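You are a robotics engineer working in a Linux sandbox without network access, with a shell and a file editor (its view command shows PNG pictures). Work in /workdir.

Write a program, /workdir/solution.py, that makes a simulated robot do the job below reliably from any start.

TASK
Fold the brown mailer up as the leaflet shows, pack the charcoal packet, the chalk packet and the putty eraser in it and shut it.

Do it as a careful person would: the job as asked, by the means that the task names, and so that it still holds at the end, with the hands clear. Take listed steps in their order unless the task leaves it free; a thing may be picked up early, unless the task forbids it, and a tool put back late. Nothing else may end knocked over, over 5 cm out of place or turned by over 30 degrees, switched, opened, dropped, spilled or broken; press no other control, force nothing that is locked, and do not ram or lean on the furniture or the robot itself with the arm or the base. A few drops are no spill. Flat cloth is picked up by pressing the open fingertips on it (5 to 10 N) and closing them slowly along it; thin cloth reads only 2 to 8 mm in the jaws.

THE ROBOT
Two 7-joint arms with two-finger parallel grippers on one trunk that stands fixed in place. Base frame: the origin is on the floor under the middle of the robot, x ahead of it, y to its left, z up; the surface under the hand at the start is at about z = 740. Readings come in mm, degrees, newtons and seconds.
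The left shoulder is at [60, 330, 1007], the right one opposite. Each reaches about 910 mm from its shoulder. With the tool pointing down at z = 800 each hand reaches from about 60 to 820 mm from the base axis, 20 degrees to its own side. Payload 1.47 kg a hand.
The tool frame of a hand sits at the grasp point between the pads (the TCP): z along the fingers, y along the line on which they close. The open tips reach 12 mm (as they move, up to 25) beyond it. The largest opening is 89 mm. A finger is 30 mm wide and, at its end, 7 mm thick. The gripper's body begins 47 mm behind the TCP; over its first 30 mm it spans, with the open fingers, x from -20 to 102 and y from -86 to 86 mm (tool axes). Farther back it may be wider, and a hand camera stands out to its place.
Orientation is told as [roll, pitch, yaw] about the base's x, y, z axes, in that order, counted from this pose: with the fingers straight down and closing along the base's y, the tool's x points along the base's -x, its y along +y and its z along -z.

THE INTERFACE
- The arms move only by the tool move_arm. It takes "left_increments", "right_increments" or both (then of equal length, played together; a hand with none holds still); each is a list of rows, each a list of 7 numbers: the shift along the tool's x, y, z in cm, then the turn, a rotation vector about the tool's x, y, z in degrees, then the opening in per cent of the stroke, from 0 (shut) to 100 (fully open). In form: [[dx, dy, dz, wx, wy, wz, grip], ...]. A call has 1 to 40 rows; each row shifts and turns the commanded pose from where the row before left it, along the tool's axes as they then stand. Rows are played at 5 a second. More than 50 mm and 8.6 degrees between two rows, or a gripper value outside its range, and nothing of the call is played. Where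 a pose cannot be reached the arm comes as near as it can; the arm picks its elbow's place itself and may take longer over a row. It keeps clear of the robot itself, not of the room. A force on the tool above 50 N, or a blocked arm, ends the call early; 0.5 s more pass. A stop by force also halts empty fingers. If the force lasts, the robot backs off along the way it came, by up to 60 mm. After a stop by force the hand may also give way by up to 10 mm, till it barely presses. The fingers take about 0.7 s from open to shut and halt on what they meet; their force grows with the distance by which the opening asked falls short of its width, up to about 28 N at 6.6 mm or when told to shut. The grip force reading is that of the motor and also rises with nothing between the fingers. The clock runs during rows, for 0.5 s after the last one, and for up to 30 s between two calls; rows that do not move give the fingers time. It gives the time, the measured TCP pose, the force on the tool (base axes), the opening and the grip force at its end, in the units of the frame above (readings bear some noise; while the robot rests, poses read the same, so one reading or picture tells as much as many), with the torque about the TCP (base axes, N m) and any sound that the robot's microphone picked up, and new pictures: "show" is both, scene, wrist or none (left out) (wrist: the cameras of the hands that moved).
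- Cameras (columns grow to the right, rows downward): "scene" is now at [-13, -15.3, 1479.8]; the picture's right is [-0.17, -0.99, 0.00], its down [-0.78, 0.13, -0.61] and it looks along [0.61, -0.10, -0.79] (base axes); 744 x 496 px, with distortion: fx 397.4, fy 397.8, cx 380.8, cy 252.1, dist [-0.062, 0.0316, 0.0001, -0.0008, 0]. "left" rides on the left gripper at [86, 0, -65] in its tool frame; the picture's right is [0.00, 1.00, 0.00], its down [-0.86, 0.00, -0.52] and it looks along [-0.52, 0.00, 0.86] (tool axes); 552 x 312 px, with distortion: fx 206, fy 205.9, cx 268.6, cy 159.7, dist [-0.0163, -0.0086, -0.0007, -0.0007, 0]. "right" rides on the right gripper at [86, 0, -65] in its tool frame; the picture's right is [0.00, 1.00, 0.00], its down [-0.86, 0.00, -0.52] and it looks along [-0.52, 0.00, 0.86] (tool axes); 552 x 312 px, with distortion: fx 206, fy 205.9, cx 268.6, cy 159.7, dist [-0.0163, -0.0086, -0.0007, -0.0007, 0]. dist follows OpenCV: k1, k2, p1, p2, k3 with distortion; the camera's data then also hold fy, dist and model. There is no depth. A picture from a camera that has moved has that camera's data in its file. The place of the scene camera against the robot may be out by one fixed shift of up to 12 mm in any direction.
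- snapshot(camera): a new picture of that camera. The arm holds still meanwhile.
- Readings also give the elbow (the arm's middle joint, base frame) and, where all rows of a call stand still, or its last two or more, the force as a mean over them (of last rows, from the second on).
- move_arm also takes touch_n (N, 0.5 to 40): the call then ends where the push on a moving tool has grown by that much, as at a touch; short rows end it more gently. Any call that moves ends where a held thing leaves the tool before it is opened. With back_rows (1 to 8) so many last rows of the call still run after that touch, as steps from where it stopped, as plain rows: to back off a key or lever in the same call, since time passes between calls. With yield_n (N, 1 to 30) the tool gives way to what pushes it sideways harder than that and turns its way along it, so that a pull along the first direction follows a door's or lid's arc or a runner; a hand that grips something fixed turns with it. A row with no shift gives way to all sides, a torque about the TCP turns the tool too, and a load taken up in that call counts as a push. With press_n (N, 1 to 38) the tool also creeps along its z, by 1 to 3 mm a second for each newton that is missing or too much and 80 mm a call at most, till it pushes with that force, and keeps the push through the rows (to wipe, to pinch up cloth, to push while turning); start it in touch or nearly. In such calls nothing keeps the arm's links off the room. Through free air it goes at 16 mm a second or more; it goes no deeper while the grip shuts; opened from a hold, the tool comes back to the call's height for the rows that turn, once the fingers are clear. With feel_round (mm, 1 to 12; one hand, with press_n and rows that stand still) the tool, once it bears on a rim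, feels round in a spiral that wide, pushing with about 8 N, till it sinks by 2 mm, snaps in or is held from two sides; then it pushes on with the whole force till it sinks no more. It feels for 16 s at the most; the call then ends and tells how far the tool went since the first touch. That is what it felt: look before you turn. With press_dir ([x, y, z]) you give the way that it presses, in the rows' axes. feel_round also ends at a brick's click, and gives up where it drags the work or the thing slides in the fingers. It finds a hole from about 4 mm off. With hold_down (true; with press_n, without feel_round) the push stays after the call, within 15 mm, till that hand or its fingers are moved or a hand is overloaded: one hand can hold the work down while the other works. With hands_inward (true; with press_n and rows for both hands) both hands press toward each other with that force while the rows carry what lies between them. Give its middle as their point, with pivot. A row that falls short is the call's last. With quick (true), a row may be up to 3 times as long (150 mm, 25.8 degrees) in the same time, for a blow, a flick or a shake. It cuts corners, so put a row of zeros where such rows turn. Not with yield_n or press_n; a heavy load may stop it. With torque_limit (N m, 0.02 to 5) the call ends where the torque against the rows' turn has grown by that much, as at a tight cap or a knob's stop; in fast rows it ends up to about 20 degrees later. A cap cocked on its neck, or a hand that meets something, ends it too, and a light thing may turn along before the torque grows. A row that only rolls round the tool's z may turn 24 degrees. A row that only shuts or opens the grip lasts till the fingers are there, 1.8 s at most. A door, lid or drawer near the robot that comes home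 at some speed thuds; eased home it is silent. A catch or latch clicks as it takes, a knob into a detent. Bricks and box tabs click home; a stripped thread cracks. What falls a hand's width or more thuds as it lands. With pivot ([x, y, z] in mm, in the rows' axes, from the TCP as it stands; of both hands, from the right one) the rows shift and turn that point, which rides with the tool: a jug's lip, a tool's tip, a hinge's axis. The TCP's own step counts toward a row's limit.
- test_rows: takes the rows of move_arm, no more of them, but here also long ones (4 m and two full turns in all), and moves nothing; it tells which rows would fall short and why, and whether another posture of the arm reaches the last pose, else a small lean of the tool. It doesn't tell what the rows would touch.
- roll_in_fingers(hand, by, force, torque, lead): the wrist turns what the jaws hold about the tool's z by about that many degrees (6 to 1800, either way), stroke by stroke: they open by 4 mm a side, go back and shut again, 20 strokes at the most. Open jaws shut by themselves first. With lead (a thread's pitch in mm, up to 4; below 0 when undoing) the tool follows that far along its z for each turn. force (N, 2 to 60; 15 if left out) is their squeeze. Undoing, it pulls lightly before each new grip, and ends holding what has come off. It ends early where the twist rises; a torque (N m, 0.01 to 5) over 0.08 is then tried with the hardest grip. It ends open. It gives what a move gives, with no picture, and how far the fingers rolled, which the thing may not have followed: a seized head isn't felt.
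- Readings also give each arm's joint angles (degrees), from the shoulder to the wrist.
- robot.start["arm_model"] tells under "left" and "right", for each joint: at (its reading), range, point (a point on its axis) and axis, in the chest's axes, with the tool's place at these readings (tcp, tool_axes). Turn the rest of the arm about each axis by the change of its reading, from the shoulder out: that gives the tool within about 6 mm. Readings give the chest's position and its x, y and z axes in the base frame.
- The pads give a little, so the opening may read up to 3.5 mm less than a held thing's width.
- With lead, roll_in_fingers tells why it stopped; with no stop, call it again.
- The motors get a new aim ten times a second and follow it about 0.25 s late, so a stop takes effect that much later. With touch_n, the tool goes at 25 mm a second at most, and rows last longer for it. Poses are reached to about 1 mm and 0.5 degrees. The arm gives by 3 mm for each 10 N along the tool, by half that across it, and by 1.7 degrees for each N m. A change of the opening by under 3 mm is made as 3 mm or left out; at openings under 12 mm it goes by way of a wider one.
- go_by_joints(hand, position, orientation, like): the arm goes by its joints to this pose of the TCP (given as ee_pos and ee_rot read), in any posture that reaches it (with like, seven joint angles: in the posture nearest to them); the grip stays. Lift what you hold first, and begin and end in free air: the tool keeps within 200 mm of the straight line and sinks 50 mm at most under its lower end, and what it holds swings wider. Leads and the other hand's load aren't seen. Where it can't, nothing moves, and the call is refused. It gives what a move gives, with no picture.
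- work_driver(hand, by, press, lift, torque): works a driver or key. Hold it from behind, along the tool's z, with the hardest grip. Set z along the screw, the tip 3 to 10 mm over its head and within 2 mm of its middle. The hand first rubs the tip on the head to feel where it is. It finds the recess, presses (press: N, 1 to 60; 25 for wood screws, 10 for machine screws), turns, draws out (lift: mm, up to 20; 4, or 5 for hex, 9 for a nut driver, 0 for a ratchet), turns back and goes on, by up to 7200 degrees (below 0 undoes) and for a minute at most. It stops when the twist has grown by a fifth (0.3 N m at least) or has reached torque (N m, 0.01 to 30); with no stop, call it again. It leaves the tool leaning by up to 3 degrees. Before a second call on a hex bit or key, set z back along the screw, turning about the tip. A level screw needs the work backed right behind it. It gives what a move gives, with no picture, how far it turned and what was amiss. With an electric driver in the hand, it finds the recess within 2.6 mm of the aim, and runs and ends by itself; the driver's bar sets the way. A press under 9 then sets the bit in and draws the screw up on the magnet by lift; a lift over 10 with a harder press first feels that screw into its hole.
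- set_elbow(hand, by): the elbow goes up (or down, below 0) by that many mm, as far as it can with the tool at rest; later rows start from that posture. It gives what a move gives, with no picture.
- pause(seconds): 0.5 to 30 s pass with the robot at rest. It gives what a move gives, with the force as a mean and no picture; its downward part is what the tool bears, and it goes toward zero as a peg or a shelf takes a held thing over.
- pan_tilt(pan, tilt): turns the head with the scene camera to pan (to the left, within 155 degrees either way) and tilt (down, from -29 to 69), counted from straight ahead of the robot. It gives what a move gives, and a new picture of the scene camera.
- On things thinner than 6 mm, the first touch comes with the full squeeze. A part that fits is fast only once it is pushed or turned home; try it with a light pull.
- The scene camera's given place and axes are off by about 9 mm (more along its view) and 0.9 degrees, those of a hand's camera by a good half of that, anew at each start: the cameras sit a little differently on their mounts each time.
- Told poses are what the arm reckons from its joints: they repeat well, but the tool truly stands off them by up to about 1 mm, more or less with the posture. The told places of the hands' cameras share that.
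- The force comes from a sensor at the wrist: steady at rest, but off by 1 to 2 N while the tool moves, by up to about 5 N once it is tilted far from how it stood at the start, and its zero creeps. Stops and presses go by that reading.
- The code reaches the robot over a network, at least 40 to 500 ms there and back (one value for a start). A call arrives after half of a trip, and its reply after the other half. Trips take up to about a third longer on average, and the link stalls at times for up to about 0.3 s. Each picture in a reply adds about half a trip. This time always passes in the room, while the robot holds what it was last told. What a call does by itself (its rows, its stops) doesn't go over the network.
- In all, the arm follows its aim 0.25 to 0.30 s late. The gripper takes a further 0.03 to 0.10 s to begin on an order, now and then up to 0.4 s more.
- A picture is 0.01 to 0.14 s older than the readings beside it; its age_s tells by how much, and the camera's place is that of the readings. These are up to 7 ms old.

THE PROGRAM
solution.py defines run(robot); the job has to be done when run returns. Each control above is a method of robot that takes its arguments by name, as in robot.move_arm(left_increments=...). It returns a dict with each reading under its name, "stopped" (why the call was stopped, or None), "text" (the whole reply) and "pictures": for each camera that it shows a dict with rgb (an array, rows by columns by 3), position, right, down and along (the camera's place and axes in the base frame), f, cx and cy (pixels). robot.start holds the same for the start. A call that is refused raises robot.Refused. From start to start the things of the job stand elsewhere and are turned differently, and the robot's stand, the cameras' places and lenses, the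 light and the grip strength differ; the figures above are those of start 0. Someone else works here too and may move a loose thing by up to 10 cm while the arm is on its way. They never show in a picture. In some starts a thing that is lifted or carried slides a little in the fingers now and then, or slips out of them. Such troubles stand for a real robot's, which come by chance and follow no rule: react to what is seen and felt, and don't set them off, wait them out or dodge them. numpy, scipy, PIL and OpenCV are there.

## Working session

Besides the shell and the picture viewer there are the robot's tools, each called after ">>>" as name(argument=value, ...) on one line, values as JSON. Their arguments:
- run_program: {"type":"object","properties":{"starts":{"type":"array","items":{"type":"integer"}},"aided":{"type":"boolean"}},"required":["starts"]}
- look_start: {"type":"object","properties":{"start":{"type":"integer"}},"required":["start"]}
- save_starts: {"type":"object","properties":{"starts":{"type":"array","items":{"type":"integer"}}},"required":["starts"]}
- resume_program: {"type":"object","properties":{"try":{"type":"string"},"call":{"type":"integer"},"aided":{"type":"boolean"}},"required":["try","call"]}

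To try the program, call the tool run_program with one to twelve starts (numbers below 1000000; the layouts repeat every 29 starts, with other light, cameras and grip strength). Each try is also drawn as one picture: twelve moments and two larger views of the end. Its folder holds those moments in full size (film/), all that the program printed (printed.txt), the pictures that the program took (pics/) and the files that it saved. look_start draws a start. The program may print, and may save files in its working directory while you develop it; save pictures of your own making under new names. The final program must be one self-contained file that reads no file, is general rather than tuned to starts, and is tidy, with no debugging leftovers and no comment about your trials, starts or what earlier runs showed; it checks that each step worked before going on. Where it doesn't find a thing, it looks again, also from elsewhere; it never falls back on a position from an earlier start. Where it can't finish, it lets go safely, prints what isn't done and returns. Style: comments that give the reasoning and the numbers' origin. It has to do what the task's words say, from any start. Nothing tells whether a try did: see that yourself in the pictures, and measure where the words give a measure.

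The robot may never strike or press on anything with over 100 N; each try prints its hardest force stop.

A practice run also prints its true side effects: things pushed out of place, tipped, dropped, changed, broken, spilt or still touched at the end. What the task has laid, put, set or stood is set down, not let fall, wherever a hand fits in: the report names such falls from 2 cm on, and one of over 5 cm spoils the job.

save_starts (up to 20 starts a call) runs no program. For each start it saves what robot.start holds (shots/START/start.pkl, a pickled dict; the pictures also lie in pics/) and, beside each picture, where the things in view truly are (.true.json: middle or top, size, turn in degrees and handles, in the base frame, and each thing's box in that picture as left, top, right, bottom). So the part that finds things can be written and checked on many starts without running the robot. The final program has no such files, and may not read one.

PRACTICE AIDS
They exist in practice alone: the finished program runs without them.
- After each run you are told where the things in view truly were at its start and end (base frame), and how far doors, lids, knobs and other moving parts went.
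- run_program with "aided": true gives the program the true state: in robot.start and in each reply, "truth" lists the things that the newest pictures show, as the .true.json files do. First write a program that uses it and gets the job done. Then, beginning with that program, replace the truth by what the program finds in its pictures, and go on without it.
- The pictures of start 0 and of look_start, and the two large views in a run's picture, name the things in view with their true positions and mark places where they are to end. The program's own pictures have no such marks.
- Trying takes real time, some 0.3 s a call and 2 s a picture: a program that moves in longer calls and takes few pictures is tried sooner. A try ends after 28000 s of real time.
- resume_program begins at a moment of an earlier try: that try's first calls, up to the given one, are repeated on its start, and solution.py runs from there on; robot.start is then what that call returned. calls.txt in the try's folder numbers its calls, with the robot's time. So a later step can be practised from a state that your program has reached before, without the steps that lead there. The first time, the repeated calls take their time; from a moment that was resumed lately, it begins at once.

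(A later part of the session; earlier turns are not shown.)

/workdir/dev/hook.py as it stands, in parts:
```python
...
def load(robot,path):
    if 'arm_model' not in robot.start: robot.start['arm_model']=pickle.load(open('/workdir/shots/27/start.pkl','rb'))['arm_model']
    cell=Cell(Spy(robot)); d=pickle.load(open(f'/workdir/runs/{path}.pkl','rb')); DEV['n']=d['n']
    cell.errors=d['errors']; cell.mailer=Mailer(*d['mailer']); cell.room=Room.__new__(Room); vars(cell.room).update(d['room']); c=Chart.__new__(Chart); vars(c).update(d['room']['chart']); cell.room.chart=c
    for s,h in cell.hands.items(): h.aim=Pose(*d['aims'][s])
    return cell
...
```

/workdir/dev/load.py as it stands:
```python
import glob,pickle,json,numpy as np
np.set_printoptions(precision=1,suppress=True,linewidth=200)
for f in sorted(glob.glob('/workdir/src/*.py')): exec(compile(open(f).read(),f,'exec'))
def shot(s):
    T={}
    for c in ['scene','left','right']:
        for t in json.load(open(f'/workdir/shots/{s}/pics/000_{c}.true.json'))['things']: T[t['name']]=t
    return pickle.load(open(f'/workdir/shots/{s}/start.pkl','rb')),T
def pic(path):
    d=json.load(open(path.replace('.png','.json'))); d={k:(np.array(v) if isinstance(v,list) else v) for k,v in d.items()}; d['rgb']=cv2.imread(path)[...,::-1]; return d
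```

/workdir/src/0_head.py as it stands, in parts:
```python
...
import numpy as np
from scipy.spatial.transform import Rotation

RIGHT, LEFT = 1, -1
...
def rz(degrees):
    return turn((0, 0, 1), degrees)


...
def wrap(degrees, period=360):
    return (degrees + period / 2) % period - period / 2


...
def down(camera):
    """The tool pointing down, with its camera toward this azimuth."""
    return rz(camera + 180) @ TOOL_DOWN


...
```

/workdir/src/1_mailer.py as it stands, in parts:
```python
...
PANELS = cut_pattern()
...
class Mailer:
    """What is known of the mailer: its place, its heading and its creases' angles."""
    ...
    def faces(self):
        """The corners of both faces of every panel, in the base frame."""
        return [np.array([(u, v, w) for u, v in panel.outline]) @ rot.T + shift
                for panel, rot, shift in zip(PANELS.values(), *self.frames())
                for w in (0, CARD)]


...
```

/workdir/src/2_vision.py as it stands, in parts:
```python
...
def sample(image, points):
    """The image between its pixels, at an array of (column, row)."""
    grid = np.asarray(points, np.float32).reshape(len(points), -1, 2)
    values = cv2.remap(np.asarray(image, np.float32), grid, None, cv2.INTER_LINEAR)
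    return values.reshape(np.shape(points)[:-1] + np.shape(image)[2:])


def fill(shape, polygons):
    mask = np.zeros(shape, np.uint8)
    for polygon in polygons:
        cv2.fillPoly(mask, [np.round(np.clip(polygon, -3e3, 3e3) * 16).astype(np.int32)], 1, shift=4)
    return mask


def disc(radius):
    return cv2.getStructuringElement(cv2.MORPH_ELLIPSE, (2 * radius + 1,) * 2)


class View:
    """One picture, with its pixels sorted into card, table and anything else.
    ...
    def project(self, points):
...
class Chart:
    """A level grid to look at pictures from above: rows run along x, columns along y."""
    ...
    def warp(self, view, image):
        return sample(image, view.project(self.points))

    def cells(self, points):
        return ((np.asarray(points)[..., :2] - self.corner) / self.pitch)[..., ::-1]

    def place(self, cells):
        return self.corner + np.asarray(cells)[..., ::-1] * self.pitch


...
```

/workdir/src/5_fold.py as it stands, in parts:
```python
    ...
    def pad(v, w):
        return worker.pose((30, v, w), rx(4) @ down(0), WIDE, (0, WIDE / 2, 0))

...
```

View /workdir/start0/pics/000_scene.png

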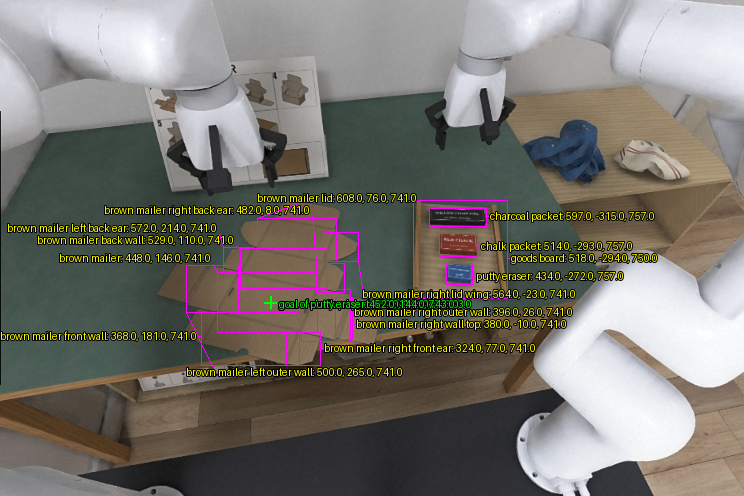

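```bash
cd /workdir; python3 - <<'E'
exec(open('dev/load.py').read())
for s in range(29):
    try: st,T=shot(s)
    except Exception as e: print(s,e); continue
    out=[]
    for k in ('charcoal packet','chalk packet','putty eraser','goods board','brown mailer'):
        if k in T: t=T[k]; out.append(f"{k[:5]} {np.array(t['centre'][:2]).round().astype(int)} {t['yaw']:.0f}")
    print(s,' | '.join(out))
print(T['goods board']); print(T['charcoal packet'])
print({k:v for k,v in T.items() if 'goal' in k})
E
ls runs/070_start7 runs/070_start7/pics | head -60
```

```text
0 charc [ 597 -315] -102 | chalk [ 514 -293] -105 | putty [ 434 -272] -108 | goods [ 518 -294] -105 | brown [448 146] -114
1 charc [ 383 -301] 178 | chalk [ 391 -215] 175 | putty [ 398 -134] 172 | goods [ 390 -219] 175 | brown [404 183] -67
2 charc [ 397 -237] 77 | chalk [ 479 -262] 73 | putty [ 558 -285] 70 | goods [ 475 -261] 73 | brown [452 164] -75
3 charc [ 625 -275] -116 | chalk [ 550 -233] -119 | putty [ 478 -193] -123 | goods [ 553 -235] -119 | brown [498 285] -61
4 charc [ 517 -375] -154 | chalk [ 484 -296] -158 | putty [ 453 -220] -161 | goods [ 486 -300] -157 | brown [362 104] -87
5 charc [ 468 -338] -164 | chalk [ 450 -254] -168 | putty [ 432 -174] -171 | goods [ 451 -258] -168 | brown [346 113] -64
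6 charc [ 521 -223] -178 | chalk [ 523 -137] 178 | putty [525 -55] 175 | goods [ 523 -141] 179 | brown [393 208] -116
7 charc [ 462 -105] 15 | chalk [ 480 -189] 12 | putty [ 497 -269] 9 | goods [ 479 -185] 12 | brown [299 194] -82
8 charc [ 345 -186] 77 | chalk [ 427 -211] 73 | putty [ 505 -235] 70 | goods [ 423 -210] 73 | brown [349 205] -59
9 charc [ 408 -246] 84 | chalk [ 493 -261] 80 | putty [ 574 -274] 77 | goods [ 489 -260] 80 | brown [319 148] -80
10 charc [ 669 -288] -48 | chalk [ 602 -341] -51 | putty [ 538 -393] -55 | goods [ 605 -339] -51 | brown [463  54] -63
11 charc [ 409 -200] 105 | chalk [ 494 -184] 101 | putty [ 574 -168] 98 | goods [ 490 -184] 101 | brown [302 156] -81
12 charc [ 419 -176] 7 | chalk [ 424 -261] 3 | putty [ 429 -343] 0 | goods [ 424 -257] 3 | brown [378 192] -107
13 charc [ 567 -188] 136 | chalk [ 630 -130] 132 | putty [691 -74] 129 | goods [ 627 -132] 132 | brown [516 257] -101
14 charc [ 606 -259] -80 | chalk [ 521 -269] -83 | putty [ 439 -279] -87 | goods [ 525 -269] -83 | brown [368 105] -100
15 charc [ 581 -252] -157 | chalk [ 552 -171] -161 | putty [525 -94] -164 | brown [439 296] -55
16 charc [ 608 -323] -135 | chalk [ 551 -258] -139 | putty [ 496 -197] -142 | goods [ 553 -261] -139 | brown [440 212] -86
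17 charc [ 397 -120] 45 | chalk [ 455 -184] 42 | putty [ 509 -245] 39 | goods [ 452 -181] 42 | brown [324 181] -110
18 charc [ 571 -184] -6 | chalk [ 557 -269] -9 | putty [ 544 -350] -13 | goods [ 558 -265] -9 | brown [382  70] -107
19 charc [ 483 -201] 7 | chalk [ 488 -287] 3 | putty [ 493 -369] 0 | goods [ 488 -283] 3 | brown [357 189] -72
20 charc [ 632 -206] -104 | chalk [ 550 -180] -108 | putty [ 472 -155] -111 | goods [ 554 -181] -108 | brown [491 218] -146
21 charc [ 572 -239] 145 | chalk [ 626 -171] 142 | putty [ 676 -107] 138 | brown [482 220] -105
22 charc [ 611 -342] -134 | chalk [ 552 -279] -137 | putty [ 497 -219] -141 | brown [462 188] -93
23 charc [ 389 -241] -175 | chalk [ 386 -155] -178 | putty [383 -73] 179 | goods [ 386 -159] -178 | brown [370 294] -114
24 charc [ 562 -385] -158 | chalk [ 534 -303] -162 | putty [ 508 -226] -165 | brown [396  29] -105
25 charc [ 633 -224] -134 | chalk [ 575 -161] -138 | putty [ 520 -100] -141 | goods [ 578 -164] -138 | brown [437 282] -56
26 charc [ 429 -275] -139 | chalk [ 376 -207] -142 | putty [ 326 -142] -146 | goods [ 378 -210] -142 | brown [328 266] -90
27 charc [ 591 -275] -101 | chalk [ 507 -254] -104 | putty [ 428 -234] -107 | brown [489 147] -90
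28 charc [ 540 -259] 116 | chalk [ 619 -226] 113 | putty [ 695 -194] 109 | goods [ 615 -228] 113 | brown [435 245] -113
{'name': 'goods board', 'centre': [615.0, -228.0, 750.0], 'size': [200.0, 260.0, 21.0], 'yaw': 113.0, 'tilt': 0, 'foot_top_z': [740.0, 761.0], 'box': [157, 114, 305, 242]}
{'name': 'charcoal packet', 'centre': [540.0, -259.0, 757.0], 'size': [135.0, 42.0, 16.0], 'yaw': 116.0, 'tilt': 0, 'foot_top_z': [749.0, 765.0], 'box': [180, 134, 257, 183]}
{}
runs/070_start7:
calls.txt
film
film.png
pics
printed.txt
solution.py
state_fold_left_ears.pkl
state_fold_left_end.pkl
state_fold_right_end.pkl
state_make_room.pkl

runs/070_start7/pics:
142_scene.json
142_scene.png
143_right.json
143_right.png
144_left.json
144_left.png
152_scene.json
152_scene.png
153_right.json
153_right.png
154_left.json
154_left.png
159_scene.json
159_scene.png
160_right.json
160_right.png
161_left.json
161_left.png
169_scene.json
169_scene.png
170_right.json
170_right.png
171_left.json
171_left.png
179_scene.json
179_scene.png
180_right.json
180_right.png
181_left.json
181_left.png
185_scene.json
185_scene.png
191_scene.json
191_scene.png
192_right.json
192_right.png
193_left.json
193_left.png
197_scene.json
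197_scene.png
208_scene.json
208_scene.png
209_right.json
209_right.png
210_left.json
210_left.png
217_scene.json
```

```bash
cd /workdir && python3 - <<'E'
exec(open('dev/load.py').read())
ims=[]
for s in (0,4,10,12,18,24):
    st,T=shot(s); im=st['pictures']['right']['rgb']; ims.append(im)
cv2.imwrite('v.png',np.vstack([np.hstack(ims[i:i+2]) for i in (0,2,4)])[...,::-1])
E
```

```text
(no output)
```

View /workdir/v.png

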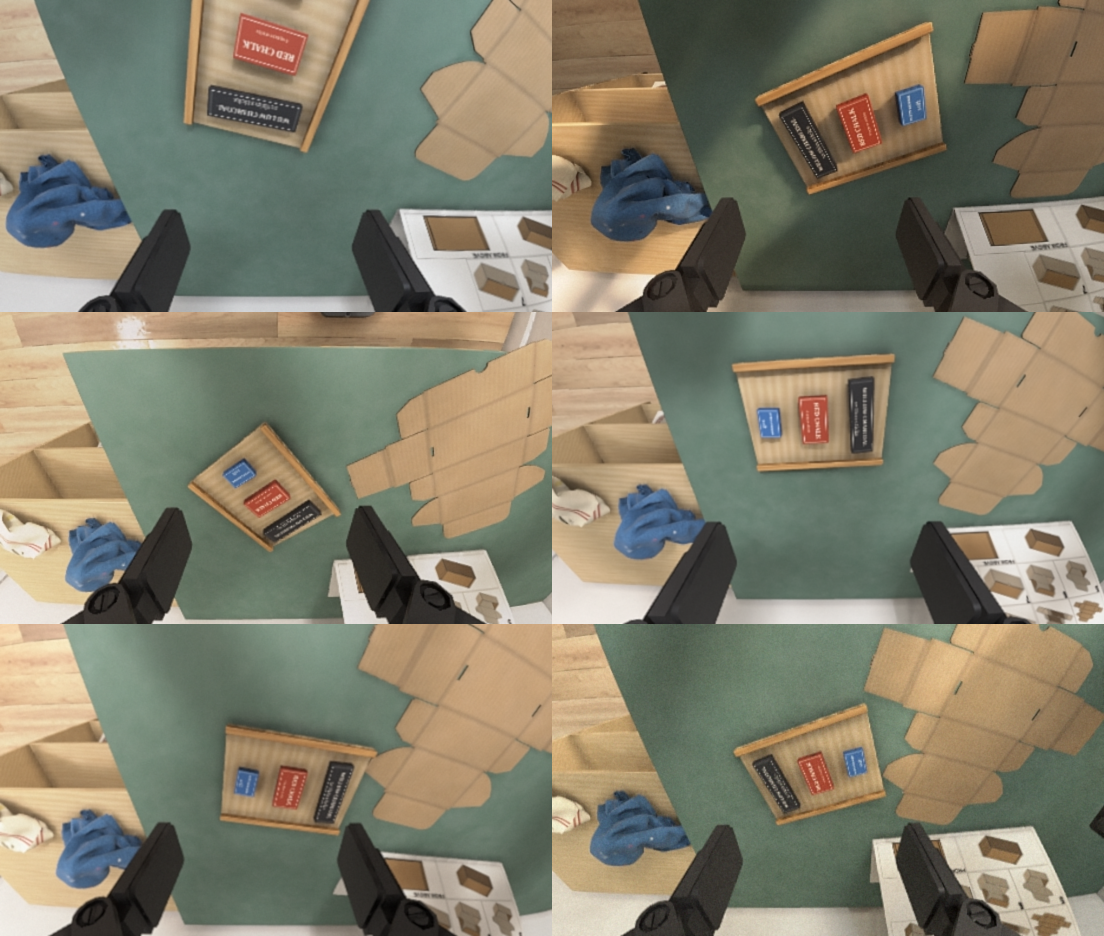

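```bash
cd /workdir
cat > src/6_pack.py <<'E'
# -------------------------------------------------------------------- packing
#
# Side by side, the goods would leave no room for the gripper's knuckles, which
# stand 45 mm out from each pad. So they are stacked in the middle, 48 mm high.

# size: along the pads, between the pads, height. colour: as View gives it.
# v, heading: where it goes in the box. tilt: how far the hand leans off the upright lid.
Good = namedtuple('Good', 'name size colour v heading tilt')
GOODS = (Good('chalk packet', (85, 50, 16), (0.84, -0.12), 3, -90, 12),
         Good('putty eraser', (38, 52, 16), (-0.15, 0.44), -12, -90, 12),
         Good('charcoal packet', (135, 42, 16), (0.2, 0.09), -11, 180, 0))
BACKDROP = ((0, 0), (0.35, -0.15), (0.5, -0.4))  # table; card and board; the board's rails
BOARD = 9.  # how thick the board under the goods is
CORNERS = np.array([(x, y, z) for x in (-.5, .5) for y in (-.5, .5) for z in (-.5, .5)])

Block = namedtuple('Block', 'centre axes')


def likeness(view, good):
    """From 1 where a pixel has this good's colour to -1 where it has another."""
    def distance(colour):
        return np.hypot(view.red - colour[0], view.blue - colour[1])

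    others = [*BACKDROP, *(other.colour for other in GOODS if other is not good)]
    margin = np.min([distance(colour) for colour in others], axis=0) - distance(good.colour)
    # White has the hue of the black packet; nothing on the goods but print is so bright.
    brightness = view.rgb.min(2) / np.median(view.rgb.min(2)[view.table])
    score = np.clip(np.minimum(margin / 0.1, 2.2 - brightness), -1, 1).astype(np.float32)
    return cv2.morphologyEx(score, cv2.MORPH_CLOSE, disc(3))  # closes over the print


def search_good(view, good, room):
    """The place on the table at which a patch of the good's size and colour stands out most."""
    x, y, z = room.chart.points[0, 0]
    top = z + BOARD + good.size[2]
    whole = Chart((550, 150, top), np.array([450, 750]), 4)
    stamp = Chart((0, 0, top), np.full(2, 90), 4)
    evidence = whole.warp(view, likeness(view, good))
    best, best_score = None, -np.inf
    for yaw in range(0, 180, 10):
        corners = (CORNERS * good.size)[[0, 2, 6, 4]] @ rz(yaw).T
        inside = fill(stamp.points.shape[:2], [stamp.cells(corners)])
        ring = cv2.dilate(inside, disc(3)) - inside
        scores = cv2.filter2D(evidence, -1, inside / inside.sum() - ring / ring.sum())
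        _, score, _, cell = cv2.minMaxLoc(scores, (room.from_edge > 0).astype(np.uint8))
        if score > best_score:
            best, best_score = Block(np.array([*whole.place(cell), top - good.size[2] / 2]), rz(yaw)), score
    return best


def fit_good(views, good, guess, free, mailer):
    """Move the guess till its silhouettes hold most of the good's colour. free numbers
    what may change: 0 to 2 the shifts along its own axes, 3 to 5 the turns about them.
    Gives the block and the mean likeness in its silhouettes."""
    sums = []
    for view in views:
        # The near walls may hide it, so they are not held against it.
        walls = [view.project(face) for face, name in zip(mailer.faces()[::2], PANELS)
                 if name in ('front', ('outer', RIGHT))]
        score = likeness(view, good)
        sums.append(np.cumsum(np.where(fill(score.shape, walls), np.maximum(score, 0), score), 1))

    def moved(values):
        change = np.zeros(6)
        change[list(free)] = values
        return Block(guess.centre + guess.axes @ change[:3],
                     guess.axes @ Rotation.from_rotvec(change[3:], degrees=True).as_matrix())

    def hull(view, block):
        corners = view.project(block.centre + (CORNERS * good.size) @ block.axes.T)
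        return cv2.convexHull(corners.astype(np.float32))[:, 0]

    def content(values):
        """By Green's theorem, the sum over an area is one along its rim, of the rows' running sums."""
        total = 0.
        for view, running in zip(views, sums):
            corners = hull(view, moved(values))
            sides = np.roll(corners, -1, 0) - corners
            rim = corners[:, None] + sides[:, None] * np.linspace(0.01, 0.99, 50)[:, None] - (0.5, 0)
            rim[..., 0] = rim[..., 0].clip(0, running.shape[1] - 1)
            total += sample(running, rim).mean(1) @ sides[:, 1]
        return total

    values = np.zeros(len(free))
    for spread in (8, 3):
        simplex = values + spread * np.vstack([np.zeros(len(free)), np.eye(len(free))])
        values = minimize(lambda v: -content(v), values, method='Nelder-Mead',
                          options=dict(initial_simplex=simplex, xatol=0.1, fatol=np.inf)).x
    block = moved(values)
    return block, content(values) / sum(cv2.contourArea(hull(view, block)) for view in views)
E
sed -i 's/^from scipy.spatial.transform import Rotation/from scipy.optimize import minimize\nfrom scipy.spatial.transform import Rotation/' src/0_head.py
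python3 - <<'E'
exec(open('dev/load.py').read())
import time
class R: pass
room=R(); room.chart=Chart((550,150,740),np.array([450,750]),4); P=room.chart.points; room.from_edge=((P[...,0]>200)&(P[...,0]<880)&(P[...,1]>-560)&(P[...,1]<800))*1.
far=Mailer((0,2000,740),0)
for s in range(29):
    st,T=shot(s); out=[]
    for cam in ('scene','right'):
        v=View(st['pictures'][cam],np.zeros(6))
        for g in GOODS:
            t0=time.time(); b=search_good(v,g,room); b,q=fit_good([v],g,b,(0,1,5),far); t=T[g.name]
            yaw=np.degrees(np.arctan2(b.axes[1,0],b.axes[0,0]))-(90 if g.size[0]<g.size[1] else 0)
            out.append(f"{np.linalg.norm(b.centre[:2]-t['centre'][:2]):3.0f} {wrap(yaw-t['yaw'],180):3.0f} q{q:5.2f}")
    print(f'{s:2}',' | '.join(out))
print(time.time()-t0)
E
```

```text
 0  22   0 q 0.90 |  22  -4 q 0.76 |  29   1 q 0.83 |   1  -0 q 0.92 | 470 -67 q 0.00 |   2   1 q 0.89
 1  19  -0 q 0.95 |  16  -5 q 0.71 |  23  -2 q 0.72 |  11  -1 q 0.93 |  10   1 q 0.79 |  13  -1 q 0.84
 2   9   1 q 0.89 |  11  -2 q 0.58 |  11  -0 q 0.58 |   7   1 q 0.86 |   6   8 q 0.57 |   6  -0 q 0.80
 3  15   1 q 0.88 |  15   6 q 0.70 |  22   2 q 0.77 |   5  -1 q 0.99 |   6  -0 q 0.93 |   5  -0 q 0.89
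 4  16   0 q 0.95 |  15  -8 q 0.55 |  21   2 q 0.44 |   3   1 q 0.91 |   5   4 q 0.64 |   2   2 q 0.78
 5  13  -1 q 0.81 |  14  -5 q 0.62 |  18   1 q 0.76 |   2   1 q 0.85 |   1   2 q 0.69 |   2   1 q 0.79
 6  10   1 q 0.78 |  10  -0 q 0.52 |  14   1 q 0.65 |   2   1 q 0.94 |   5   3 q 0.80 |   2   0 q 0.90
 7   6   1 q 0.94 |   8  -3 q 0.74 |   4   0 q 0.79 |   4   1 q 0.84 |   3   0 q 0.73 |   3   8 q 0.62
 8  25   1 q 0.92 |  28  -1 q 0.69 |  23  -0 q 0.76 |   4  -0 q 0.97 |   6  -2 q 0.80 |   4  -1 q 0.94
 9  11   1 q 0.89 |  10  -4 q 0.74 |  13  -1 q 0.87 |   8   1 q 0.92 |   8  -0 q 0.78 | 418 -77 q 0.99
10   1   0 q 0.84 |   3   7 q 0.64 |   4   4 q 0.59 |  11   2 q 0.73 |   8   7 q 0.58 |   7   1 q 0.66
11  21   1 q 0.95 |  24  -4 q 0.71 |  21   1 q 0.78 |   7   0 q 0.92 |   6  -3 q 0.71 | 518  70 q 0.95
12   8  -1 q 0.77 |   7 -10 q 0.60 |   8  -3 q 0.64 |   5   0 q 0.92 |   6  -3 q 0.78 |   5  -0 q 0.91
13   8   1 q 0.56 |   7  10 q 0.50 |   4   1 q 0.67 |   4   1 q 0.89 |   4  -8 q 0.63 |   4   0 q 0.86
14  11  -2 q 0.78 |   9  -7 q 0.60 |  10   0 q 0.70 |   5   1 q 0.75 |   8  -2 q 0.66 |   8   1 q 0.65
15  17   0 q 0.78 |  16  -7 q 0.57 |   6   0 q 0.81 |   8   1 q 0.90 |   5  -3 q 0.73 |  14   1 q 0.79
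16  34  -2 q 0.92 |  33  -0 q 0.76 |  40  -3 q 0.83 |   6   0 q 0.92 |   6   0 q 0.83 |   8  -0 q 0.81
17  13  -0 q 0.87 |  14   7 q 0.61 |  16  -1 q 0.67 |   2  -0 q 0.87 |   1   6 q 0.66 |   3   1 q 0.83
18  11   0 q 0.75 |  11 -10 q 0.43 |   9  -0 q 0.59 |   6   0 q 0.81 |   5   3 q 0.60 |   6   2 q 0.68
19   6  -1 q 0.79 |   7 -10 q 0.58 |   2  -2 q 0.66 |   5   0 q 0.94 |   6  -3 q 0.78 |   6  -0 q 0.94
20  15   1 q 0.91 |  12   2 q 0.73 |  23   3 q 0.90 |   4  -1 q 0.90 |   3  -0 q 0.78 |   5  -1 q 0.85
21  24   1 q 0.63 |  27  11 q 0.59 |  28   0 q 0.80 |   4   2 q 0.74 |   1   5 q 0.48 |   2   1 q 0.70
22  25  -1 q 0.85 |  23   6 q 0.62 |  32  -1 q 0.73 |   3  -0 q 0.74 |   2  -5 q 0.61 |   8  -1 q 0.73
23  12  -0 q 0.84 |  11  -4 q 0.68 |  19  -1 q 0.66 |   3  -1 q 0.83 |   4  -1 q 0.91 |   3  -2 q 0.60
24   7   1 q 0.83 |   7  -8 q 0.56 |  11   0 q 0.71 |   5   0 q 0.81 |   5   2 q 0.66 |   2   0 q 0.70
25   8  -0 q 0.86 |   9  -3 q 0.63 |  12   0 q 0.69 |   2   0 q 0.87 |   2  -2 q 0.73 |   7  -1 q 0.78
26  13   1 q 0.80 |  11   4 q 0.60 |  11   1 q 0.62 |   8  -1 q 0.90 |   6  -0 q 0.50 |   9   1 q 0.82
27   3  -1 q 0.76 |   4  -7 q 0.60 |   9  -0 q 0.66 |   4   0 q 0.85 |   3  -0 q 0.74 |  10   2 q 0.69
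28   3  -0 q 0.85 | 471  87 q 1.00 |   5   2 q 0.65 |   6  -0 q 0.75 |   7 -17 q 0.54 |   6   1 q 0.73
0.169464111328125
```

```bash
cd /workdir && python3 - <<'E'
exec(open('dev/load.py').read())
rows=[]
for s,cam in ((18,'right'),(3,'right'),(21,'right'),(9,'right'),(13,'scene')):
    st,T=shot(s); v=View(st['pictures'][cam],np.zeros(6)); c=v.project([T['chalk packet']['centre']])[0].astype(int); r=90 if cam=='right' else 60
    crop=lambda im:cv2.resize(cv2.getRectSubPix(im.astype(np.float32),(2*r,int(1.4*r)),(float(c[0]),float(c[1]))),(300,210),interpolation=cv2.INTER_NEAREST)
    rows.append(np.hstack([crop(st['pictures'][cam]['rgb'])]+[np.repeat(crop((likeness(v,g)+1)*127)[...,None],3,2) for g in GOODS]))
cv2.imwrite('v.png',np.vstack(rows)[...,::-1])
E
```

```text
[ WARN:0@1.021] global loadsave.cpp:1063 imwrite_ Unsupported depth image for selected encoder is fallbacked to CV_8U.
```

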